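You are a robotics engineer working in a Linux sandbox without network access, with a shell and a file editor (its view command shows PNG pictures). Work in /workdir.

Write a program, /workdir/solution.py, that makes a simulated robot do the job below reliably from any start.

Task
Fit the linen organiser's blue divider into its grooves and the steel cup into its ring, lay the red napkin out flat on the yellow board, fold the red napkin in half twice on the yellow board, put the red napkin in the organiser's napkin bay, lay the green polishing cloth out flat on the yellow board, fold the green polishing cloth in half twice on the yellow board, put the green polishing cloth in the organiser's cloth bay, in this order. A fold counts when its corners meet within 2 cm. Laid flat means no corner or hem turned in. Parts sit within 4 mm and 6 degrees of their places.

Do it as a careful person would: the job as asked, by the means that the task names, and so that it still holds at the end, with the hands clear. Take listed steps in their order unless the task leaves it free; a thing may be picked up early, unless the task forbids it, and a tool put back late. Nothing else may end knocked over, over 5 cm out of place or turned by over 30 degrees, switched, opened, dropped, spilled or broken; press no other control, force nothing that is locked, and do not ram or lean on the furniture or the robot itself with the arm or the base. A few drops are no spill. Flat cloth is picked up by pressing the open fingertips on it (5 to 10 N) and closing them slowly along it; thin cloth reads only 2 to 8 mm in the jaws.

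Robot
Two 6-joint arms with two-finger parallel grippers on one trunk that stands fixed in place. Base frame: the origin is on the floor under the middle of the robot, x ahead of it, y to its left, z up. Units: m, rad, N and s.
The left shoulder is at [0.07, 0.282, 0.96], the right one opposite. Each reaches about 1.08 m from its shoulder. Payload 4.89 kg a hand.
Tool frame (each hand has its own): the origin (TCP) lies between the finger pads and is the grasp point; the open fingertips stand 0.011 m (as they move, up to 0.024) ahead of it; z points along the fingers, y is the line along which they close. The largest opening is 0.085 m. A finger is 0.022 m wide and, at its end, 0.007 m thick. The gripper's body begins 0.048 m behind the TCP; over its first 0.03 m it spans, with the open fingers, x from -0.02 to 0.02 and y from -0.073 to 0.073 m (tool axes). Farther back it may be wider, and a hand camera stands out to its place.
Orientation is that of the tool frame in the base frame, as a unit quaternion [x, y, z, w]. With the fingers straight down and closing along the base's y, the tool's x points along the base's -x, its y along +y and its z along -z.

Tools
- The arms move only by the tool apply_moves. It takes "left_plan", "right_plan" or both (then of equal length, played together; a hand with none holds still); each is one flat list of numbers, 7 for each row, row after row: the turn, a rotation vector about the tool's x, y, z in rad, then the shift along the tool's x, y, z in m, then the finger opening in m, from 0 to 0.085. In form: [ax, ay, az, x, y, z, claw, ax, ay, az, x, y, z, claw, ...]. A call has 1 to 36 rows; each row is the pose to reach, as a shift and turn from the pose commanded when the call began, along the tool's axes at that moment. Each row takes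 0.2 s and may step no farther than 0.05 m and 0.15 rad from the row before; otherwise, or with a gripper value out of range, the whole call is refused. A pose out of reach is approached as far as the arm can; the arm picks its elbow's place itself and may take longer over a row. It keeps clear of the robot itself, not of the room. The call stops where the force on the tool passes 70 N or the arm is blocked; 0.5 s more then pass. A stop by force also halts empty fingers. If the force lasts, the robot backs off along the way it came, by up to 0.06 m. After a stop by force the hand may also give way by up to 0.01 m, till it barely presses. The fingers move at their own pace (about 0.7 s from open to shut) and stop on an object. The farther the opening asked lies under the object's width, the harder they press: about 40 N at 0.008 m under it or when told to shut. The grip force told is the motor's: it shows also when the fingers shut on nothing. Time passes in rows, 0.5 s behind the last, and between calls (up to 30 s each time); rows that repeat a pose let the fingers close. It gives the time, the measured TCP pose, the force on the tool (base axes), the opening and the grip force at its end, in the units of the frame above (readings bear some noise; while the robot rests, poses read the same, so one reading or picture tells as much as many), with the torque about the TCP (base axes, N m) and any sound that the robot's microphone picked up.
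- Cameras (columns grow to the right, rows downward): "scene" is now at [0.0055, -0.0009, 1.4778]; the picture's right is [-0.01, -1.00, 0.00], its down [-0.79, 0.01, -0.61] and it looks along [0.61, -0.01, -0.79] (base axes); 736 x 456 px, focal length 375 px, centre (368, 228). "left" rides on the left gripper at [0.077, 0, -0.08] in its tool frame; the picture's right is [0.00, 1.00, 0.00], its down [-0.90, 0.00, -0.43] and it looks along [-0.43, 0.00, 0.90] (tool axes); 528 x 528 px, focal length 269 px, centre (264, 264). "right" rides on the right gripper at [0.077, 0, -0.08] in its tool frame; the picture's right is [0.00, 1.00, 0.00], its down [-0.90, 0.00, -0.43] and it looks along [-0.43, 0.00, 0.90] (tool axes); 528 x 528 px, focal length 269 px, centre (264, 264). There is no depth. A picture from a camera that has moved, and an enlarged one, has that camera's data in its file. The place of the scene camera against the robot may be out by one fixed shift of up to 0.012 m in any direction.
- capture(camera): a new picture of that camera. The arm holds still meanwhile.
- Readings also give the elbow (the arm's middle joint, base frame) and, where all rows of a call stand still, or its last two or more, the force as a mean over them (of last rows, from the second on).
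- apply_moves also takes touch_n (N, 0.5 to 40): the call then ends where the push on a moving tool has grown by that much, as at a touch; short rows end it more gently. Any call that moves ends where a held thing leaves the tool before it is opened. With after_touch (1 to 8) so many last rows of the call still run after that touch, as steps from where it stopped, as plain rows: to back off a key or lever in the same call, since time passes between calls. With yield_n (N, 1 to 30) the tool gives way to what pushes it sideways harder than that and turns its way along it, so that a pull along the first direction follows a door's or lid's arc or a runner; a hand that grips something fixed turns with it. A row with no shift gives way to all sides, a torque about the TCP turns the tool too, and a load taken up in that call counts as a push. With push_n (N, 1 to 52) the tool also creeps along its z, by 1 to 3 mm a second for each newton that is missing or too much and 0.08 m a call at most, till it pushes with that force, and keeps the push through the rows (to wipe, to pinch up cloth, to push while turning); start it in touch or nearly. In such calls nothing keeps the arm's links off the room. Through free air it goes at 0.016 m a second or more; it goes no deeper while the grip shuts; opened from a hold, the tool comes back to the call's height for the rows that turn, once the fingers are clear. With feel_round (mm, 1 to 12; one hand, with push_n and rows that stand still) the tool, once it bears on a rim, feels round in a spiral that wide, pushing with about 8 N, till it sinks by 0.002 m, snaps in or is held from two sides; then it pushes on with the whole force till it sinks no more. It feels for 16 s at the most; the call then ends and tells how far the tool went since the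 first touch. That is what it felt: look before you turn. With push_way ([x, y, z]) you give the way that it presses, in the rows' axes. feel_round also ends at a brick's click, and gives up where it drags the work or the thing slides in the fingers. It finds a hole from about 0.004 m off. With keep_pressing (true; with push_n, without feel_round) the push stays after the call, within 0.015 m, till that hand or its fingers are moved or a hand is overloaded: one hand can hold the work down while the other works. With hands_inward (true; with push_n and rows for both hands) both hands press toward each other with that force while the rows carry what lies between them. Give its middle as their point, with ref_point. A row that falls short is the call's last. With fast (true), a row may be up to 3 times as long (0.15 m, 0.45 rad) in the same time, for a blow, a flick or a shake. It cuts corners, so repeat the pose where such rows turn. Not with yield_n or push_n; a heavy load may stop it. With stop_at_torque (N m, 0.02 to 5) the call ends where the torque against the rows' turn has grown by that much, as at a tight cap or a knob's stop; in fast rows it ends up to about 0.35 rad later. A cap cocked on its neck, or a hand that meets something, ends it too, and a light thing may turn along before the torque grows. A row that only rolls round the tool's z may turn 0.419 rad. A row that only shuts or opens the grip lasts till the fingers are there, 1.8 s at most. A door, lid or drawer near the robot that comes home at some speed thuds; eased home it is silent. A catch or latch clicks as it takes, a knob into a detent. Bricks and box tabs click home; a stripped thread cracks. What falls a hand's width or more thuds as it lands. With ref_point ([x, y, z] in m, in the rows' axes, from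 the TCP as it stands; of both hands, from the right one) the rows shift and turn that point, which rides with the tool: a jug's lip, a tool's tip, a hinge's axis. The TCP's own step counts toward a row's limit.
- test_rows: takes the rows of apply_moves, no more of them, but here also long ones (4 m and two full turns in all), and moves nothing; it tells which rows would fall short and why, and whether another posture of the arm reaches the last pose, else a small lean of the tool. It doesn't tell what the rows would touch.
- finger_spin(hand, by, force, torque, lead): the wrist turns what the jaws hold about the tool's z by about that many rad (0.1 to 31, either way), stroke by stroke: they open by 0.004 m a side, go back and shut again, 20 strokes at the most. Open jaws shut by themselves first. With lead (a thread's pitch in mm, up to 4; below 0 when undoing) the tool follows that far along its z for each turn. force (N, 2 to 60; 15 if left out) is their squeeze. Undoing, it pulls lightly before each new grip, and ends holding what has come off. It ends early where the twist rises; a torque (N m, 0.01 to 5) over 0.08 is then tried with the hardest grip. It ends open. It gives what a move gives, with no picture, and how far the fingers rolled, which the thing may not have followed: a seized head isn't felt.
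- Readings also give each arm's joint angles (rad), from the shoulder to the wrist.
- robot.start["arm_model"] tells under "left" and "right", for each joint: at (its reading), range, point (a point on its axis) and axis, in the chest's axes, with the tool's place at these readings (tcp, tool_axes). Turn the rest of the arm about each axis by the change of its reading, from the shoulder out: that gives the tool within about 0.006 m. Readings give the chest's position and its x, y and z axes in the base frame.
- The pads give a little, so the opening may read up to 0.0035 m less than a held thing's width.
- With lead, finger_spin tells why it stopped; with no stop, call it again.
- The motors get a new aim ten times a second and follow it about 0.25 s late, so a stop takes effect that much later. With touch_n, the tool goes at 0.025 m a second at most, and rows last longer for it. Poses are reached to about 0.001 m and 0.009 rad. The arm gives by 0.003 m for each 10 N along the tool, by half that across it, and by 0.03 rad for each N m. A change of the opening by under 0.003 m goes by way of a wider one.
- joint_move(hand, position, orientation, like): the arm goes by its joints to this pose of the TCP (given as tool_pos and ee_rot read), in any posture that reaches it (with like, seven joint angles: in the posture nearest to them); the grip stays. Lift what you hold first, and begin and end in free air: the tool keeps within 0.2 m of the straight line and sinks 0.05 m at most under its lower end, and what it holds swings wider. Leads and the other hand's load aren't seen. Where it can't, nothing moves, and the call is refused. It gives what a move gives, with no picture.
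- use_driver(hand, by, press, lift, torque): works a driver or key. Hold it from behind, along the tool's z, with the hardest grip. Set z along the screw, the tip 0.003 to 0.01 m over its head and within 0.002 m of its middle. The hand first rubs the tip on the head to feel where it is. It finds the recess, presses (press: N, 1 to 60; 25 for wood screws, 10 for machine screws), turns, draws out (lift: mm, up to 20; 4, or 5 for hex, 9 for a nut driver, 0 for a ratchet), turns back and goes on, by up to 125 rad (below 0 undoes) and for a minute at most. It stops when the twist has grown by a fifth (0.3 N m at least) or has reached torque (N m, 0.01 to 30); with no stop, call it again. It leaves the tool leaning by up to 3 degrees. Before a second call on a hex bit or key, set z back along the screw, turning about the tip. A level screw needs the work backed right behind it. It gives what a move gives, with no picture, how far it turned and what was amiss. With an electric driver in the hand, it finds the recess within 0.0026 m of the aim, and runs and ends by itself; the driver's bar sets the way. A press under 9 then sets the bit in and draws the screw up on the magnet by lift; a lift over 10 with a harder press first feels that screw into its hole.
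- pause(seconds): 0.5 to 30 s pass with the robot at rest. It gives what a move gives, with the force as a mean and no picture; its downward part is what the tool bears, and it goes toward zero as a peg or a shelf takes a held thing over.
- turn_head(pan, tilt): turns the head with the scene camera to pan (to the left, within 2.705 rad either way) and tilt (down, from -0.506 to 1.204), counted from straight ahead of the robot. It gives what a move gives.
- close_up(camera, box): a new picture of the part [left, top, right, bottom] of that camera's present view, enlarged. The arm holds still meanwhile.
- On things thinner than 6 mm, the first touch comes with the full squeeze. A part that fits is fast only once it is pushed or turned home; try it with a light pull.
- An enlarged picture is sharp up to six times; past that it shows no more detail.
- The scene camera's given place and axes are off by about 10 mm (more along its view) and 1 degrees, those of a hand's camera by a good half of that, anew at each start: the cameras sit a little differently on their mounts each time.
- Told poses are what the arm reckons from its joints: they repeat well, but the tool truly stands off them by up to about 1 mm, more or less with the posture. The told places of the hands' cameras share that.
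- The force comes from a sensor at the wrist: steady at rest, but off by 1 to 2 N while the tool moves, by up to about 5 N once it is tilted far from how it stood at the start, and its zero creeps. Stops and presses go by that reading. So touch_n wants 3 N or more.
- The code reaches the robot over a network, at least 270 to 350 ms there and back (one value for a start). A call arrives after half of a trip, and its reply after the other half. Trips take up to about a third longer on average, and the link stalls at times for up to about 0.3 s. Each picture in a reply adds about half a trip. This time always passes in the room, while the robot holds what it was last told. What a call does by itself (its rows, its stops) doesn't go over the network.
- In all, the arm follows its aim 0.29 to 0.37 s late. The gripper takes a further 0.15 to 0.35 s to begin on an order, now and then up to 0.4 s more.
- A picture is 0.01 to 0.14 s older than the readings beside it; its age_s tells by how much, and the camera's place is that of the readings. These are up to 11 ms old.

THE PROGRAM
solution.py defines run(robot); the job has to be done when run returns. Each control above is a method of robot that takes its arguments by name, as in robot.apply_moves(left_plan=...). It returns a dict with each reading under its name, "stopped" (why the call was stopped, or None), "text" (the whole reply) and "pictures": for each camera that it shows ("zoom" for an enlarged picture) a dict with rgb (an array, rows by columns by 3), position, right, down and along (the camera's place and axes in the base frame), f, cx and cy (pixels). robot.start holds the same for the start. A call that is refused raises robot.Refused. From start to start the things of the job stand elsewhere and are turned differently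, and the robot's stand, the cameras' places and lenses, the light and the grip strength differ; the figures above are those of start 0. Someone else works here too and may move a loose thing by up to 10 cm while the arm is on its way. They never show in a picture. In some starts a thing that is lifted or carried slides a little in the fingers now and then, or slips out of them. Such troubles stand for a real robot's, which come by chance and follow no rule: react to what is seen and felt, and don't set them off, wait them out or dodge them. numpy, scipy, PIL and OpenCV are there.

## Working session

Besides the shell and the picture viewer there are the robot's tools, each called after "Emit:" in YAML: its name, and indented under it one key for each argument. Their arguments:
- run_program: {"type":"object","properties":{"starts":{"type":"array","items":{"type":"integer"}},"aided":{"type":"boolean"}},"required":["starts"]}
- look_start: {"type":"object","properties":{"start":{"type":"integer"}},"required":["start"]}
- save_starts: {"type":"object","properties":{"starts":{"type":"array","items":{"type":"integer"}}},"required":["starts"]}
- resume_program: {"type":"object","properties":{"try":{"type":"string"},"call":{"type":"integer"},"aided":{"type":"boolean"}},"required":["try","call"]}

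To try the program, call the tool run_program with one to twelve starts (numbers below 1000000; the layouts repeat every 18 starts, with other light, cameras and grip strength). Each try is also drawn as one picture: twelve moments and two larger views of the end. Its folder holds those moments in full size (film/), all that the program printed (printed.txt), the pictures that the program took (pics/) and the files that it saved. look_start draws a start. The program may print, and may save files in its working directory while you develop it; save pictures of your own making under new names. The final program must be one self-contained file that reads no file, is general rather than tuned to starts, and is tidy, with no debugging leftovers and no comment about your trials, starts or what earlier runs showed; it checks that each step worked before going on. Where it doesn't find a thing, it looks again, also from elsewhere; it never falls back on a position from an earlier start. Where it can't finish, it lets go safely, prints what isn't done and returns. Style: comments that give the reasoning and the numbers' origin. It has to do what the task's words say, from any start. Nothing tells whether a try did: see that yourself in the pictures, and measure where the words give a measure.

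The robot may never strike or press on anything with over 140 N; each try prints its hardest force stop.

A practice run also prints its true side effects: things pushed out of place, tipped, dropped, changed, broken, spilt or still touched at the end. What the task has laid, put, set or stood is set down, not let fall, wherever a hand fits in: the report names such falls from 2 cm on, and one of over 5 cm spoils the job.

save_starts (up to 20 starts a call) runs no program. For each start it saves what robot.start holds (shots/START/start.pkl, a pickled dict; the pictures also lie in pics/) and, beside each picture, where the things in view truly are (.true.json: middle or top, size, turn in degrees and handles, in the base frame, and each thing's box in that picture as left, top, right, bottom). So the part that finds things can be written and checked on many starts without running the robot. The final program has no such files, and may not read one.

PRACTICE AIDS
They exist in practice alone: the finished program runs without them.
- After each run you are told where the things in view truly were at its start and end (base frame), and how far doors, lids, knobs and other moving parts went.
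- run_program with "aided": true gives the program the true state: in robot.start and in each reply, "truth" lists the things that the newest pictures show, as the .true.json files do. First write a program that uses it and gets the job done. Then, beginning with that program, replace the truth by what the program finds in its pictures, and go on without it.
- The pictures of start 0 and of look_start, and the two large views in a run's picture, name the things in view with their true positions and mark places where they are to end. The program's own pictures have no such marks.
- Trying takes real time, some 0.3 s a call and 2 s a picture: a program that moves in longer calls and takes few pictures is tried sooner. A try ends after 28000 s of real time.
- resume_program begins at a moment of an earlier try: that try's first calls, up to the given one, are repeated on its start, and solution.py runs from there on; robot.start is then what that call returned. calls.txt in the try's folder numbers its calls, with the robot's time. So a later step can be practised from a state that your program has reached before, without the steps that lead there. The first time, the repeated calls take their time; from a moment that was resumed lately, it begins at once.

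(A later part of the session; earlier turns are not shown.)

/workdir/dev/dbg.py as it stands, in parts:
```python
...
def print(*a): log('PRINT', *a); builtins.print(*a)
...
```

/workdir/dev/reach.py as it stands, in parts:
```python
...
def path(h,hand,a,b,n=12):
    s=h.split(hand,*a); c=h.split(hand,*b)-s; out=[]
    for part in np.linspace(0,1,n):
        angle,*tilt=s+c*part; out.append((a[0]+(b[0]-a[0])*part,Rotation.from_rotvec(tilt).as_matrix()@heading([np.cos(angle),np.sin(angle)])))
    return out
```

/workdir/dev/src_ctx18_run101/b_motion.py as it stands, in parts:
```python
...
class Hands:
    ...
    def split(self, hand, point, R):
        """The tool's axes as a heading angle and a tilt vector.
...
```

Emit:
run_program:
  starts: [315,316,317,318,319,320,321,322,323,324,325,326]

```text
start 315: the program ran to its end; ended at 918 s after 352 calls; force stops 0; side effects: none; picture: runs/102_start315/film.png
truly, at the start (base frame, m): divider middle [0.881, 0.128, 0.773], turned -49.0 degrees; straw cup middle [0.762, 0.244, 0.775], turned 134.0 degrees; red napkin middle [0.473, 0.136, 0.74], its own corners [[0.292, 0.144, 0.733], [0.462, -0.035, 0.721], [0.646, 0.126, 0.746], [0.481, 0.31, 0.736]], 100% lying open; yellow board top [0.721, -0.01, 0.744], turned -45.0 degrees; organiser's napkin bay top [0.87, -0.229, 0.745], turned -45.0 degrees; green polishing cloth middle [0.612, 0.293, 0.739], its own corners [[0.424, 0.276, 0.73], [0.62, 0.11, 0.745], [0.792, 0.307, 0.741], [0.611, 0.458, 0.703]], 99% lying open; organiser's cloth bay top [0.993, -0.106, 0.745], turned -45.0 degrees; measure leaflet middle [0.956, 0.529, 0.873], turned 45.0 degrees; divider rest middle [0.881, 0.128, 0.75], turned -49.0 degrees
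truly, at the end (base frame, m): divider middle [0.931, -0.168, 0.772], turned -45.0 degrees; straw cup middle [0.952, 0.016, 0.78], turned 141.0 degrees; red napkin middle [0.864, -0.225, 0.748], its own corners [[0.955, -0.224, 0.746], [0.948, -0.228, 0.747], [0.941, -0.222, 0.751], [0.944, -0.217, 0.746]], 28% lying open; yellow board top [0.721, -0.01, 0.744], turned -45.0 degrees; organiser's napkin bay top [0.87, -0.229, 0.745], turned -45.0 degrees; green polishing cloth middle [1.002, -0.108, 0.75], its own corners [[1.0, -0.016, 0.748], [1.004, -0.02, 0.749], [0.997, -0.024, 0.752], [1.0, -0.025, 0.746]], 28% lying open; organiser's cloth bay top [0.993, -0.107, 0.745], turned -45.0 degrees; linen organiser middle [0.911, -0.147, 0.757], turned -45.0 degrees

start 316: the program ran to its end; ended at 959 s after 367 calls; force stops 0; side effects: none; picture: runs/102_start316/film.png
truly, at the start (base frame, m): divider middle [0.873, 0.197, 0.773], turned -35.0 degrees; straw cup middle [0.781, 0.291, 0.775], turned 131.0 degrees; red napkin middle [0.486, 0.181, 0.74], its own corners [[0.324, 0.174, 0.699], [0.504, 0.006, 0.732], [0.657, 0.204, 0.747], [0.459, 0.354, 0.74]], 100% lying open; yellow board top [0.721, 0.061, 0.744], turned -45.0 degrees; organiser's napkin bay top [0.87, -0.158, 0.745], turned -45.0 degrees; green polishing cloth middle [0.616, 0.353, 0.74], its own corners [[0.426, 0.345, 0.734], [0.615, 0.169, 0.746], [0.797, 0.359, 0.741], [0.61, 0.532, 0.724]], 100% lying open; organiser's cloth bay top [0.993, -0.035, 0.745], turned -45.0 degrees
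truly, at the end (base frame, m): divider middle [0.931, -0.098, 0.772], turned -45.0 degrees; straw cup middle [0.952, 0.087, 0.78], turned 131.0 degrees; red napkin middle [0.864, -0.156, 0.748], its own corners [[0.954, -0.158, 0.746], [0.948, -0.16, 0.748], [0.94, -0.154, 0.749], [0.944, -0.155, 0.746]], 27% lying open; yellow board top [0.721, 0.061, 0.744], turned -45.0 degrees; organiser's napkin bay top [0.87, -0.159, 0.745], turned -45.0 degrees; green polishing cloth middle [0.996, -0.043, 0.749], its own corners [[0.99, 0.05, 0.748], [0.998, 0.042, 0.749], [0.991, 0.039, 0.75], [0.993, 0.043, 0.746]], 28% lying open; organiser's cloth bay top [0.993, -0.036, 0.745], turned -45.0 degrees; linen organiser middle [0.91, -0.077, 0.757], turned -45.0 degrees

start 317: the program ran to its end; ended at 893 s after 351 calls; force stops 0; side effects: none; picture: runs/102_start317/film.png
truly, at the start (base frame, m): divider middle [0.793, -0.017, 0.773], turned -44.0 degrees; straw cup middle [0.706, 0.089, 0.775], turned 134.0 degrees; red napkin middle [0.441, -0.019, 0.741], its own corners [[0.259, -0.011, 0.741], [0.426, -0.196, 0.739], [0.615, -0.029, 0.745], [0.447, 0.156, 0.741]], 100% lying open; yellow board top [0.651, -0.151, 0.744], turned -45.0 degrees; organiser's napkin bay top [0.799, -0.371, 0.745], turned -45.0 degrees; green polishing cloth middle [0.555, 0.155, 0.74], its own corners [[0.375, 0.159, 0.711], [0.534, -0.028, 0.742], [0.734, 0.139, 0.741], [0.565, 0.329, 0.718]], 100% lying open; organiser's cloth bay top [0.922, -0.247, 0.745], turned -45.0 degrees; linen organiser middle [0.84, -0.288, 0.757], turned -45.0 degrees; measure leaflet middle [0.885, 0.388, 0.873], turned 45.0 degrees; divider rest middle [0.793,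 -0.017, 0.75], turned -44.0 degrees; valve spring middle [0.933, 0.028, 0.763], turned 135.0 degrees
truly, at the end (base frame, m): divider middle [0.861, -0.309, 0.772], turned -45.0 degrees; straw cup middle [0.881, -0.123, 0.78], turned 121.0 degrees; red napkin middle [0.786, -0.367, 0.75], its own corners [[0.872, -0.367, 0.747], [0.868, -0.373, 0.748], [0.869, -0.366, 0.749], [0.867, -0.364, 0.746]], 28% lying open; yellow board top [0.651, -0.151, 0.744], turned -45.0 degrees; organiser's napkin bay top [0.799, -0.371, 0.745], turned -45.0 degrees; green polishing cloth middle [0.934, -0.25, 0.75], its own corners [[0.928, -0.159, 0.748], [0.935, -0.163, 0.749], [0.926, -0.169, 0.752], [0.928, -0.165, 0.746]], 29% lying open; organiser's cloth bay top [0.922, -0.247, 0.745], turned -45.0 degrees; linen organiser middle [0.84, -0.288, 0.757], turned -45.0 degrees

start 318: the program ran to its end; ended at 921 s after 353 calls; force stops 0; side effects: none; picture: runs/102_start318/film.png
truly, at the start (base frame, m): divider middle [0.795, 0.131, 0.773], turned -45.0 degrees; straw cup middle [0.759, 0.242, 0.775], turned -103.0 degrees; red napkin middle [0.402, 0.125, 0.739], its own corners [[0.22, 0.147, 0.735], [0.391, -0.031, 0.699], [0.573, 0.101, 0.748], [0.421, 0.298, 0.741]], 100% lying open; yellow board top [0.651, -0.01, 0.744], turned -45.0 degrees; organiser's napkin bay top [0.799, -0.229, 0.745], turned -45.0 degrees; green polishing cloth middle [0.574, 0.277, 0.741], its own corners [[0.384, 0.278, 0.742], [0.566, 0.093, 0.749], [0.756, 0.274, 0.741], [0.573, 0.459, 0.736]], 100% lying open; organiser's cloth bay top [0.922, -0.106, 0.745], turned -45.0 degrees; linen organiser middle [0.84, -0.147, 0.757], turned -45.0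 degrees; divider rest middle [0.795, 0.131, 0.75], turned -45.0 degrees; measure leaflet middle [0.885, 0.529, 0.873], turned 45.0 degrees; valve spring middle [0.933, 0.17, 0.763], turned 135.0 degrees
truly, at the end (base frame, m): divider middle [0.862, -0.168, 0.772], turned -45.0 degrees; straw cup middle [0.881, 0.016, 0.78], turned -98.0 degrees; red napkin middle [0.789, -0.224, 0.749], its own corners [[0.878, -0.226, 0.746], [0.874, -0.229, 0.747], [0.866, -0.223, 0.756], [0.868, -0.219, 0.746]], 29% lying open; yellow board top [0.651, -0.01, 0.744], turned -45.0 degrees; organiser's napkin bay top [0.799, -0.229, 0.745], turned -45.0 degrees; green polishing cloth middle [0.927, -0.116, 0.749], its own corners [[0.922, -0.023, 0.748], [0.928, -0.03, 0.749], [0.921, -0.034, 0.75], [0.925, -0.031, 0.746]], 30% lying open; organiser's cloth bay top [0.922, -0.106, 0.745], turned -45.0 degrees; linen organiser middle [0.84, -0.147, 0.757], turned -45.0 degrees

start 319: the program ran to its end; ended at 906 s after 353 calls; force stops 0; side effects: none; picture: runs/102_start319/film.png
truly, at the start (base frame, m): divider middle [0.826, 0.169, 0.773], turned -39.0 degrees; straw cup middle [0.732, 0.253, 0.775], turned 137.0 degrees; red napkin middle [0.433, 0.167, 0.739], its own corners [[0.251, 0.179, 0.734], [0.425, 0.002, 0.71], [0.605, 0.154, 0.746], [0.443, 0.341, 0.738]], 100% lying open; yellow board top [0.686, 0.025, 0.744], turned -45.0 degrees; organiser's napkin bay top [0.834, -0.194, 0.745], turned -45.0 degrees; green polishing cloth middle [0.593, 0.34, 0.739], its own corners [[0.408, 0.34, 0.721], [0.581, 0.156, 0.742], [0.774, 0.335, 0.741], [0.595, 0.504, 0.705]], 100% lying open; organiser's cloth bay top [0.957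, -0.071, 0.745], turned -45.0 degrees; linen organiser middle [0.875, -0.111, 0.757], turned -45.0 degrees
truly, at the end (base frame, m): divider middle [0.896, -0.132, 0.772], turned -45.0 degrees; straw cup middle [0.916, 0.052, 0.78], turned 143.0 degrees; red napkin middle [0.826, -0.186, 0.749], its own corners [[0.913, -0.182, 0.747], [0.912, -0.189, 0.749], [0.903, -0.183, 0.75], [0.904, -0.178, 0.746]], 28% lying open; yellow board top [0.686, 0.025, 0.744], turned -45.0 degrees; organiser's napkin bay top [0.834, -0.194, 0.745], turned -45.0 degrees; green polishing cloth middle [0.963, -0.077, 0.749], its own corners [[0.955, 0.016, 0.747], [0.961, 0.008, 0.749], [0.955, 0.005, 0.75], [0.959, 0.009, 0.746]], 28% lying open; organiser's cloth bay top [0.957, -0.071, 0.745], turned -45.0 degrees; linen organiser middle [0.875, -0.111, 0.757], turned -45.0 degrees

start 320: the program ran to its end; ended at 919 s after 360 calls; force stops 0; side effects: none; picture: runs/102_start320/film.png
truly, at the start (base frame, m): divider middle [0.866, 0.052, 0.773], turned -47.0 degrees; straw cup middle [0.788, 0.214, 0.775], turned -17.0 degrees; red napkin middle [0.467, 0.05, 0.738], its own corners [[0.296, 0.069, 0.71], [0.47, -0.106, 0.698], [0.638, 0.038, 0.747], [0.473, 0.224, 0.74]], 98% lying open; yellow board top [0.721, -0.081, 0.744], turned -45.0 degrees; organiser's napkin bay top [0.87, -0.3, 0.745], turned -45.0 degrees; green polishing cloth middle [0.609, 0.184, 0.741], its own corners [[0.419, 0.199, 0.738], [0.585, 0.0, 0.746], [0.789, 0.166, 0.741], [0.623, 0.366, 0.741]], 100% lying open; organiser's cloth bay top [0.993, -0.177, 0.745], turned -45.0 degrees; linen organiser middle [0.91, -0.217, 0.757], turned -45.0 degrees
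truly, at the end (base frame, m): divider middle [0.933, -0.238, 0.772], turned -45.0 degrees; straw cup middle [0.953, -0.052, 0.78], turned -27.0 degrees; red napkin middle [0.862, -0.293, 0.748], its own corners [[0.951, -0.297, 0.747], [0.948, -0.301, 0.747], [0.941, -0.294, 0.75], [0.94, -0.29, 0.746]], 29% lying open; yellow board top [0.721, -0.081, 0.744], turned -45.0 degrees; organiser's napkin bay top [0.871, -0.299, 0.745], turned -45.0 degrees; green polishing cloth middle [1.0, -0.185, 0.751], its own corners [[0.996, -0.096, 0.748], [1.004, -0.101, 0.749], [0.995, -0.098, 0.75], [0.995, -0.102, 0.746]], 27% lying open; organiser's cloth bay top [0.994, -0.176, 0.745], turned -45.0 degrees; linen organiser middle [0.911, -0.217, 0.757], turned -45.0 degrees

start 321: the program ran to its end; ended at 937 s after 357 calls; force stops 0; side effects: none; picture: runs/102_start321/film.png
truly, at the start (base frame, m): divider middle [0.795, 0.131, 0.773], turned -45.0 degrees; straw cup middle [0.694, 0.227, 0.775], turned 135.0 degrees; red napkin middle [0.384, 0.131, 0.737], its own corners [[0.214, 0.138, 0.705], [0.395, -0.032, 0.708], [0.556, 0.133, 0.741], [0.382, 0.298, 0.719]], 96% lying open; yellow board top [0.651, -0.01, 0.744], turned -45.0 degrees; organiser's napkin bay top [0.799, -0.229, 0.745], turned -45.0 degrees; green polishing cloth middle [0.533, 0.282, 0.739], its own corners [[0.35, 0.28, 0.715], [0.519, 0.098, 0.742], [0.713, 0.275, 0.741], [0.541, 0.46, 0.722]], 100% lying open; organiser's cloth bay top [0.922, -0.106, 0.745], turned -45.0 degrees; linen organiser middle [0.84, -0.147, 0.757], turned -45.0 degrees; divider rest middle [0.795, 0.131, 0.75], turned -45.0 degrees; measure leaflet middle [0.885, 0.529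, 0.873], turned 45.0 degrees
truly, at the end (base frame, m): divider middle [0.862, -0.167, 0.772], turned -45.0 degrees; straw cup middle [0.881, 0.019, 0.78], turned 142.0 degrees; red napkin middle [0.793, -0.225, 0.748], its own corners [[0.883, -0.228, 0.747], [0.878, -0.232, 0.748], [0.871, -0.227, 0.749], [0.873, -0.224, 0.746]], 28% lying open; yellow board top [0.651, -0.01, 0.744], turned -45.0 degrees; organiser's napkin bay top [0.799, -0.229, 0.745], turned -45.0 degrees; green polishing cloth middle [0.933, -0.112, 0.75], its own corners [[0.932, -0.022, 0.748], [0.936, -0.025, 0.749], [0.93, -0.028, 0.75], [0.933, -0.029, 0.746]], 28% lying open; organiser's cloth bay top [0.922, -0.106, 0.745], turned -45.0 degrees; linen organiser middle [0.84, -0.146, 0.757], turned -45.0 degrees

start 322: the program ran to its end; ended at 940 s after 363 calls; force stops 0; side effects: none; picture: runs/102_start322/film.png
truly, at the start (base frame, m): divider middle [0.761, 0.025, 0.773], turned -43.0 degrees; straw cup middle [0.657, 0.113, 0.775], turned 131.0 degrees; red napkin middle [0.361, 0.035, 0.739], its own corners [[0.179, 0.032, 0.733], [0.358, -0.141, 0.731], [0.534, 0.035, 0.741], [0.358, 0.208, 0.73]], 100% lying open; yellow board top [0.615, -0.116, 0.744], turned -45.0 degrees; organiser's napkin bay top [0.764, -0.335, 0.745], turned -45.0 degrees; green polishing cloth middle [0.511, 0.171, 0.741], its own corners [[0.32, 0.162, 0.739], [0.511, -0.013, 0.747], [0.692, 0.177, 0.741], [0.503, 0.351, 0.73]], 100% lying open; organiser's cloth bay top [0.887, -0.212, 0.745], turned -45.0 degrees; divider rest middle [0.761, 0.025, 0.75], turned -43.0 degrees; measure leaflet middle [0.849, 0.423, 0.873], turned 45.0 degrees; linen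 organiser middle [0.804, -0.253, 0.757], turned -45.0 degrees; valve spring middle [0.898, 0.064, 0.763], turned 135.0 degrees
truly, at the end (base frame, m): divider middle [0.827, -0.276, 0.772], turned -45.0 degrees; straw cup middle [0.846, -0.091, 0.78], turned 118.0 degrees; red napkin middle [0.752, -0.334, 0.748], its own corners [[0.841, -0.341, 0.746], [0.838, -0.34, 0.747], [0.832, -0.334, 0.75], [0.829, -0.332, 0.746]], 28% lying open; yellow board top [0.615, -0.116, 0.744], turned -45.0 degrees; organiser's napkin bay top [0.765, -0.338, 0.745], turned -45.0 degrees; green polishing cloth middle [0.901, -0.217, 0.752], its own corners [[0.901, -0.126, 0.747], [0.906, -0.13, 0.749], [0.9, -0.135, 0.75], [0.898, -0.137, 0.746]], 27% lying open; organiser's cloth bay top [0.888, -0.214, 0.745], turned -45.0 degrees; linen organiser middle [0.805, -0.255, 0.757], turned -45.0 degrees

start 323: the program ran to its end; ended at 902 s after 356 calls; force stops 0; side effects: none; picture: runs/102_start323/film.png
truly, at the start (base frame, m): divider middle [0.798, 0.194, 0.773], turned -47.0 degrees; straw cup middle [0.711, 0.286, 0.775], turned 142.0 degrees; red napkin middle [0.392, 0.211, 0.739], its own corners [[0.22, 0.205, 0.712], [0.387, 0.042, 0.718], [0.565, 0.206, 0.741], [0.395, 0.385, 0.732]], 100% lying open; yellow board top [0.651, 0.061, 0.744], turned -45.0 degrees; organiser's napkin bay top [0.799, -0.158, 0.745], turned -45.0 degrees; green polishing cloth middle [0.551, 0.351, 0.741], its own corners [[0.361, 0.326, 0.742], [0.567, 0.167, 0.747], [0.73, 0.373, 0.741], [0.532, 0.524, 0.717]], 100% lying open; organiser's cloth bay top [0.922, -0.035, 0.745], turned -45.0 degrees; divider rest middle [0.798, 0.194, 0.75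], turned -47.0 degrees; measure leaflet middle [0.885, 0.6, 0.873], turned 45.0 degrees
truly, at the end (base frame, m): divider middle [0.861, -0.097, 0.772], turned -45.0 degrees; straw cup middle [0.88, 0.088, 0.78], turned 147.0 degrees; red napkin middle [0.789, -0.155, 0.749], its own corners [[0.877, -0.16, 0.746], [0.874, -0.163, 0.746], [0.867, -0.158, 0.752], [0.868, -0.152, 0.746]], 29% lying open; yellow board top [0.651, 0.061, 0.744], turned -45.0 degrees; organiser's napkin bay top [0.799, -0.158, 0.745], turned -45.0 degrees; green polishing cloth middle [0.927, -0.039, 0.749], its own corners [[0.918, 0.053, 0.748], [0.923, 0.047, 0.749], [0.917, 0.042, 0.75], [0.922, 0.046, 0.746]], 28% lying open; organiser's cloth bay top [0.922, -0.035, 0.745], turned -45.0 degrees; linen organiser middle [0.84, -0.076, 0.757], turned -45.0 degrees

start 324: the program ran to its end; ended at 914 s after 357 calls; force stops 0; side effects: none; picture: runs/102_start324/film.png
truly, at the start (base frame, m): divider middle [0.856, 0.049, 0.773], turned -47.0 degrees; straw cup middle [0.77, 0.16, 0.775], turned 129.0 degrees; red napkin middle [0.476, 0.061, 0.739], its own corners [[0.304, 0.094, 0.717], [0.448, -0.091, 0.698], [0.644, 0.02, 0.747], [0.512, 0.231, 0.741]], 100% lying open; yellow board top [0.721, -0.081, 0.744], turned -45.0 degrees; organiser's napkin bay top [0.87, -0.3, 0.745], turned -45.0 degrees; green polishing cloth middle [0.612, 0.219, 0.739], its own corners [[0.43, 0.203, 0.715], [0.611, 0.035, 0.745], [0.792, 0.225, 0.741], [0.616, 0.388, 0.709]], 100% lying open; organiser's cloth bay top [0.993, -0.177, 0.745], turned -45.0 degrees; measure leaflet middle [0.956, 0.459, 0.873], turned 45.0 degrees; linen organiser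 middle [0.91, -0.217, 0.757], turned -45.0 degrees; divider rest middle [0.856, 0.049, 0.75], turned -47.0 degrees
truly, at the end (base frame, m): divider middle [0.932, -0.238, 0.772], turned -45.0 degrees; straw cup middle [0.953, -0.054, 0.78], turned 116.0 degrees; red napkin middle [0.861, -0.291, 0.749], its own corners [[0.951, -0.291, 0.747], [0.947, -0.3, 0.748], [0.938, -0.292, 0.753], [0.938, -0.286, 0.746]], 29% lying open; yellow board top [0.721, -0.081, 0.744], turned -45.0 degrees; organiser's napkin bay top [0.87, -0.3, 0.745], turned -45.0 degrees; green polishing cloth middle [0.998, -0.182, 0.749], its own corners [[1.002, -0.092, 0.747], [1.005, -0.095, 0.749], [0.997, -0.097, 0.75], [1.005, -0.1, 0.746]], 27% lying open; organiser's cloth bay top [0.993, -0.177, 0.745], turned -45.0 degrees; linen organiser middle [0.911, -0.217, 0.757], turned -45.0 degrees

start 325: the program ran to its end; ended at 900 s after 358 calls; force stops 0; side effects: none; picture: runs/102_start325/film.png
truly, at the start (base frame, m): divider middle [0.868, 0.121, 0.773], turned -44.0 degrees; straw cup middle [0.769, 0.215, 0.775], turned 140.0 degrees; red napkin middle [0.487, 0.099, 0.738], its own corners [[0.322, 0.108, 0.701], [0.502, -0.064, 0.709], [0.659, 0.104, 0.745], [0.476, 0.273, 0.741]], 96% lying open; yellow board top [0.721, -0.01, 0.744], turned -45.0 degrees; organiser's napkin bay top [0.87, -0.229, 0.745], turned -45.0 degrees; green polishing cloth middle [0.625, 0.293, 0.74], its own corners [[0.435, 0.277, 0.734], [0.632, 0.109, 0.747], [0.806, 0.306, 0.741], [0.618, 0.464, 0.711]], 100% lying open; organiser's cloth bay top [0.993, -0.106, 0.745], turned -45.0 degrees; divider rest middle [0.868, 0.121, 0.75], turned -44.0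 degrees; measure leaflet middle [0.956, 0.529, 0.873], turned 45.0 degrees; valve spring middle [1.004, 0.17, 0.763], turned 135.0 degrees; linen organiser middle [0.91, -0.147, 0.757], turned -45.0 degrees; plunger middle [1.061, 0.226, 0.777], turned 135.0 degrees
truly, at the end (base frame, m): divider middle [0.933, -0.168, 0.772], turned -45.0 degrees; straw cup middle [0.951, 0.017, 0.78], turned 145.0 degrees; red napkin middle [0.862, -0.225, 0.75], its own corners [[0.949, -0.227, 0.746], [0.946, -0.231, 0.747], [0.941, -0.224, 0.749], [0.937, -0.22, 0.746]], 28% lying open; yellow board top [0.721, -0.01, 0.744], turned -45.0 degrees; organiser's napkin bay top [0.87, -0.229, 0.745], turned -45.0 degrees; green polishing cloth middle [1.0, -0.105, 0.749], its own corners [[0.999, -0.014, 0.747], [1.0, -0.018, 0.749], [0.991, -0.021, 0.751], [1.001, -0.022, 0.746]], 28% lying open; organiser's cloth bay top [0.993, -0.106, 0.745], turned -45.0 degrees; linen organiser middle [0.911, -0.147, 0.757], turned -45.0 degrees

start 326: the program ran to its end; ended at 900 s after 356 calls; force stops 0; side effects: none; picture: runs/102_start326/film.png
truly, at the start (base frame, m): divider middle [0.832, 0.082, 0.773], turned -40.0 degrees; straw cup middle [0.745, 0.177, 0.775], turned 142.0 degrees; red napkin middle [0.439, 0.084, 0.739], its own corners [[0.259, 0.099, 0.727], [0.435, -0.075, 0.702], [0.61, 0.069, 0.748], [0.449, 0.258, 0.741]], 100% lying open; yellow board top [0.686, -0.045, 0.744], turned -45.0 degrees; organiser's napkin bay top [0.834, -0.264, 0.745], turned -45.0 degrees; green polishing cloth middle [0.578, 0.249, 0.739], its own corners [[0.409, 0.26, 0.698], [0.542, 0.069, 0.741], [0.756, 0.22, 0.741], [0.603, 0.429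, 0.732]], 100% lying open; organiser's cloth bay top [0.957, -0.141, 0.745], turned -45.0 degrees; linen organiser middle [0.875, -0.182, 0.757], turned -45.0 degrees
truly, at the end (base frame, m): divider middle [0.895, -0.202, 0.772], turned -45.0 degrees; straw cup middle [0.916, -0.018, 0.78], turned 135.0 degrees; red napkin middle [0.827, -0.258, 0.748], its own corners [[0.917, -0.264, 0.746], [0.913, -0.265, 0.747], [0.907, -0.258, 0.75], [0.906, -0.257, 0.746]], 29% lying open; yellow board top [0.686, -0.045, 0.744], turned -45.0 degrees; organiser's napkin bay top [0.835, -0.264, 0.745], turned -45.0 degrees; green polishing cloth middle [0.96, -0.149, 0.749], its own corners [[0.956, -0.055, 0.748], [0.967, -0.065, 0.749], [0.959, -0.069, 0.751], [0.958, -0.061, 0.746]], 29% lying open; organiser's cloth bay top [0.958, -0.141, 0.745], turned -45.0 degrees; linen organiser middle [0.875, -0.182, 0.757], turned -45.0 degrees
```

```bash
cd /workdir; cat > /tmp/m102.py <<'E'
import numpy as np
D={
315:([.931,-.168],[.952,.016],[.911,-.147],[[0.955,-0.224,0.746],[0.948,-0.228,0.747],[0.941,-0.222,0.751],[0.944,-0.217,0.746]],[[1.0,-0.016,0.748],[1.004,-0.02,0.749],[0.997,-0.024,0.752],[1.0,-0.025,0.746]]),
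316:([.931,-.098],[.952,.087],[.910,-.077],[[0.954,-0.158,0.746],[0.948,-0.16,0.748],[0.94,-0.154,0.749],[0.944,-0.155,0.746]],[[0.99,0.05,0.748],[0.998,0.042,0.749],[0.991,0.039,0.75],[0.993,0.043,0.746]]),
317:([.861,-.309],[.881,-.123],[.84,-.288],[[0.872,-0.367,0.747],[0.868,-0.373,0.748],[0.869,-0.366,0.749],[0.867,-0.364,0.746]],[[0.928,-0.159,0.748],[0.935,-0.163,0.749],[0.926,-0.169,0.752],[0.928,-0.165,0.746]]),
318:([.862,-.168],[.881,.016],[.84,-.147],[[0.878,-0.226,0.746],[0.874,-0.229,0.747],[0.866,-0.223,0.756],[0.868,-0.219,0.746]],[[0.922,-0.023,0.748],[0.928,-0.03,0.749],[0.921,-0.034,0.75],[0.925,-0.031,0.746]]),
319:([.896,-.132],[.916,.052],[.875,-.111],[[0.913,-0.182,0.747],[0.912,-0.189,0.749],[0.903,-0.183,0.75],[0.904,-0.178,0.746]],[[0.955,0.016,0.747],[0.961,0.008,0.749],[0.955,0.005,0.75],[0.959,0.009,0.746]]),
320:([.933,-.238],[.953,-.052],[.911,-.217],[[0.951,-0.297,0.747],[0.948,-0.301,0.747],[0.941,-0.294,0.75],[0.94,-0.29,0.746]],[[0.996,-0.096,0.748],[1.004,-0.101,0.749],[0.995,-0.098,0.75],[0.995,-0.102,0.746]]),
321:([.862,-.167],[.881,.019],[.84,-.146],[[0.883,-0.228,0.747],[0.878,-0.232,0.748],[0.871,-0.227,0.749],[0.873,-0.224,0.746]],[[0.932,-0.022,0.748],[0.936,-0.025,0.749],[0.93,-0.028,0.75],[0.933,-0.029,0.746]]),
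322:([.827,-.276],[.846,-.091],[.805,-.255],[[0.841,-0.341,0.746],[0.838,-0.34,0.747],[0.832,-0.334,0.75],[0.829,-0.332,0.746]],[[0.901,-0.126,0.747],[0.906,-0.13,0.749],[0.9,-0.135,0.75],[0.898,-0.137,0.746]]),
323:([.861,-.097],[.88,.088],[.84,-.076],[[0.877,-0.16,0.746],[0.874,-0.163,0.746],[0.867,-0.158,0.752],[0.868,-0.152,0.746]],[[0.918,0.053,0.748],[0.923,0.047,0.749],[0.917,0.042,0.75],[0.922,0.046,0.746]]),
324:([.932,-.238],[.953,-.054],[.911,-.217],[[0.951,-0.291,0.747],[0.947,-0.3,0.748],[0.938,-0.292,0.753],[0.938,-0.286,0.746]],[[1.002,-0.092,0.747],[1.005,-0.095,0.749],[0.997,-0.097,0.75],[1.005,-0.1,0.746]]),
325:([.933,-.168],[.951,.017],[.911,-.147],[[0.949,-0.227,0.746],[0.946,-0.231,0.747],[0.941,-0.224,0.749],[0.937,-0.22,0.746]],[[0.999,-0.014,0.747],[1.0,-0.018,0.749],[0.991,-0.021,0.751],[1.001,-0.022,0.746]]),
326:([.895,-.202],[.916,-.018],[.875,-.182],[[0.917,-0.264,0.746],[0.913,-0.265,0.747],[0.907,-0.258,0.75],[0.906,-0.257,0.746]],[[0.956,-0.055,0.748],[0.967,-0.065,0.749],[0.959,-0.069,0.751],[0.958,-0.061,0.746]]),
}
sp=lambda c:np.linalg.norm(np.array(c)[:,None]-np.array(c),axis=2).max()*1000
for k,(d,c,o,r,g) in D.items():
    o=np.array(o); board=o-[.1895,-.137]
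    print(k,'div %.1f cup %.1f red %.0f green %.0f'%(np.linalg.norm(d-board-[.210,-.158])*1000,np.linalg.norm(c-board-[.230,.027])*1000,sp(r),sp(g)))
E
python3 /tmp/m102.py; for d in runs/102_*; do echo "$d: $(cat $d/printed.txt | tr '\n' ' ' | cut -c1-300)  pics $(ls $d/pics/*.png | wc -l)"; done; cat dev/sheet93.py
```

```text
315 div 0.5 cup 1.1 red 15 green 9
316 div 0.5 cup 1.5 red 15 green 11
317 div 0.5 cup 1.1 red 9 green 11
318 div 1.5 cup 1.1 red 16 green 11
319 div 0.5 cup 1.1 red 14 green 11
320 div 1.5 cup 1.8 red 14 green 10
321 div 1.5 cup 1.1 red 12 green 7
322 div 1.5 cup 0.5 red 15 green 11
323 div 0.5 cup 0.5 red 13 green 11
324 div 0.5 cup 1.8 red 17 green 9
325 div 1.5 cup 0.5 red 14 green 11
326 div 1.1 cup 0.5 red 13 green 15
runs/102_start315:   pics 67
runs/102_start316:   pics 73
runs/102_start317:   pics 68
runs/102_start318:   pics 68
runs/102_start319:   pics 67
runs/102_start320:   pics 68
runs/102_start321:   pics 67
runs/102_start322:   pics 68
runs/102_start323:   pics 69
runs/102_start324:   pics 68
runs/102_start325:   pics 69
runs/102_start326:   pics 68
import glob, os, sys, re
from PIL import Image, ImageDraw
run = sys.argv[1]
dirs = sorted(glob.glob(f'/workdir/runs/{run}_start*'))
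def pics(d):
    fs = sorted(glob.glob(d + '/pics/*.png'))
    return fs, ''.join(os.path.basename(f).split('_')[1][0].upper() for f in fs)
rows = []
for d in dirs:
    fs, s = pics(d)
    singles = [m.start() + 1 for m in re.finditer('RLR', s) if m.start() > 10][-2:]
    sel = []
    for i in singles:
        sel += [fs[i - 2], fs[i + 2], fs[i + 4]]
    sel.append(fs[-1])
    rows.append((d[-3:], sel))
W = 270
for k in range(0, len(rows), 4):
    sheet = Image.new('RGB', (W * 7, W * 4))
    for r, (name, sel) in enumerate(rows[k:k + 4]):
        for c, f in enumerate(sel):
            im = Image.open(f).convert('RGB')
            im = im.crop((104, 60, 424, 380)) if c < 6 else im.crop((40, 20, 488, 468))
            im = im.resize((W, W), Image.LANCZOS)
            ImageDraw.Draw(im).text((3, 3), name + ' ' + os.path.basename(f)[:3], fill=(255, 255, 0))
            sheet.paste(im, (c * W, r * W))
    sheet.save(f'/workdir/sheets/stages_{run}_{k // 4}.png')
```

```bash
cd /workdir; head -90 runs/102_start316/calls.txt | cut -c1-170; ls runs/102_start316/pics | grep png | tr '\n' ' '
```

```text
1 0.3 s capture
2 3.3 s apply_moves
3 6.3 s apply_moves
4 9.3 s apply_moves
5 12.4 s apply_moves
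6 14.4 s apply_moves
7 17.2 s apply_moves
8 17.6 s capture
9 20.0 s apply_moves
10 20.4 s capture
11 24.8 s apply_moves
12 25.2 s capture
13 32.0 s apply_moves
14 32.4 s capture
15 34.7 s apply_moves
16 35.1 s capture
17 39.5 s apply_moves
18 39.9 s capture
19 43.6 s apply_moves
20 47.9 s apply_moves
21 48.2 s capture
22 52.6 s apply_moves
23 53.0 s capture
24 57.4 s apply_moves
25 57.8 s capture
26 66.1 s apply_moves
27 68.0 s apply_moves
28 68.3 s capture
29 75.1 s apply_moves
30 75.5 s capture
31 78.5 s apply_moves
32 78.8 s capture
33 81.4 s apply_moves
34 87.9 s apply_moves
35 91.1 s apply_moves
36 92.4 s apply_moves
37 97.2 s apply_moves
38 100.8 s apply_moves
39 101.2 s capture
40 108.2 s apply_moves
41 108.5 s capture
42 110.2 s apply_moves
43 113.0 s apply_moves
44 115.2 s apply_moves
45 116.8 s apply_moves
46 120.8 s apply_moves
47 121.1 s capture
48 123.2 s apply_moves
49 125.0 s apply_moves
50 127.2 s apply_moves
51 129.4 s apply_moves
52 131.6 s apply_moves
53 133.8 s apply_moves
54 136.0 s apply_moves
55 138.2 s apply_moves
56 140.4 s apply_moves
57 142.6 s apply_moves
58 145.4 s apply_moves
59 147.6 s apply_moves
60 148.8 s apply_moves
61 151.1 s apply_moves
62 152.8 s apply_moves
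63 153.2 s capture
64 160.2 s apply_moves
65 160.6 s capture
66 162.8 s apply_moves
67 163.2 s capture
68 170.1 s apply_moves
69 170.5 s capture
70 172.1 s apply_moves
71 174.9 s apply_moves
72 177.3 s apply_moves
73 181.3 s apply_moves
74 184.7 s apply_moves
75 186.9 s apply_moves
76 189.1 s apply_moves
77 195.3 s apply_moves
78 197.3 s apply_moves
79 200.7 s apply_moves
80 206.4 s apply_moves
81 208.4 s apply_moves
82 209.7 s apply_moves
83 211.5 s apply_moves
84 213.3 s apply_moves
85 219.9 s apply_moves
86 220.3 s capture
87 222.5 s apply_moves
88 222.9 s capture
89 226.3 s apply_moves
90 229.3 s apply_moves
000_left.png 000_right.png 000_scene.png 001_scene.png 010_right.png 013_right.png 016_right.png 019_right.png 021_right.png 024_right.png 028_left.png 030_left.png 033_left.png 037_left.png 040_left.png 042_left.png 052_left.png 055_left.png 062_left.png 082_left.png 085_left.png 087_left.png 090_left.png 111_left.png 113_left.png 116_right.png 119_right.png 121_right.png 125_left.png 127_left.png 129_left.png 132_right.png 135_right.png 137_right.png 141_left.png 165_left.png 169_right.png 171_right.png 173_right.png 177_left.png 179_left.png 185_left.png 196_left.png 204_right.png 210_right.png 217_right.png 232_left.png 233_right.png 240_right.png 256_right.png 269_right.png 271_right.png 274_right.png 276_right.png 282_right.png 296_right.png 299_left.png 308_left.png 315_left.png 323_right.png 329_right.png 335_right.png 350_left.png 351_right.png 358_right.png 373_right.png 386_right.png 388_right.png 390_right.png 393_right.png 399_right.png 405_right.png 417_right.png 
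```

```bash
cd /workdir; python3 dev/sheet93.py 102; python3 - <<'E'
import glob,os
for d in sorted(glob.glob('/workdir/runs/102_start*')):
    fs=sorted(glob.glob(d+'/pics/*.png'))
    print(d[-3:],''.join(os.path.basename(f).split('_')[1][0].upper() for f in fs))
E
grep -il "left the\|slip\|thud" runs/102_*/* 2>/dev/null | head; ls runs/102_start316
```

```text
315 LRSSRRRRRRLLLLLLLLLLLLLLLRRRLLRRRLLLLRRRLRRRRRRRRRLLLRRRLRRRRRRRRRR
316 LRSSRRRRRRLLLLLLLLLLLLLLLRRRLLLRRRLLRRRLLLLRRRLRRRRRRRRRLLLRRRLRRRRRRRRRR
317 LRSSRRRRRRLLLLLLLRRRLLLLLRRRRRRRRLLLLRRRLRRRRRRRRRRLLLRRRLRRRRRRRRRR
318 LRSSRRRRRRLLLLLLLRRRLLLLLRRRLLRRRLLLLRRRLRRRRRRRRRLLLLRRRLRRRRRRRRRR
319 LRSSRRRRRRLLLLLLLLLLLLLLLRRRLLRRRLLLLRRRLRRRRRRRRRLLLRRRLRRRRRRRRRR
320 LRSSRRRRRRLLLLLLLRRRLLLLLRRRRRRRRLLLLRRRLRRRRRRRRRLLLRRRLRRRRRRRRRRR
321 LRSSRRRRRRLLLLLLLRRRLLLLLRRRLLRRRLLLLRRRLRRRRRRRRRLLLRRRLRRRRRRRRRR
322 LRSSRRRRRRLLLLLLLRRRLLLLLRRRRRRRRLLLLRRRLRRRRRRRRRLLLRRRRLRRRRRRRRRR
323 LRSSRRRRRRLLLLLLLLLLLLLLLRRRLLRRRLLLLRRRLRRRRRRRRRLLLLLRRRLRRRRRRRRRR
324 LRSSRRRRRRLLLLLLLRRRLLLLLRRRRRRRRLLLLRRRLRRRRRRRRRLLLRRRRLRRRRRRRRRR
325 LRSSRRRRRRLLLLLLLLLLLLLLLRRRLLRRRLLLLRRRLRRRRRRRRRLLLRRRRLRRRRRRRRRRR
326 LRSSRRRRRRLLLLLLLRRRLLLLLRRRRRRRRLLLLLRRRLRRRRRRRRRLLLRRRLRRRRRRRRRR
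runs/102_start315/solution.py
runs/102_start316/solution.py
runs/102_start317/solution.py
runs/102_start318/solution.py
runs/102_start319/solution.py
runs/102_start320/solution.py
runs/102_start321/solution.py
runs/102_start322/solution.py
runs/102_start323/solution.py
runs/102_start324/solution.py
calls.txt
film
film.png
pics
printed.txt
solution.py
```

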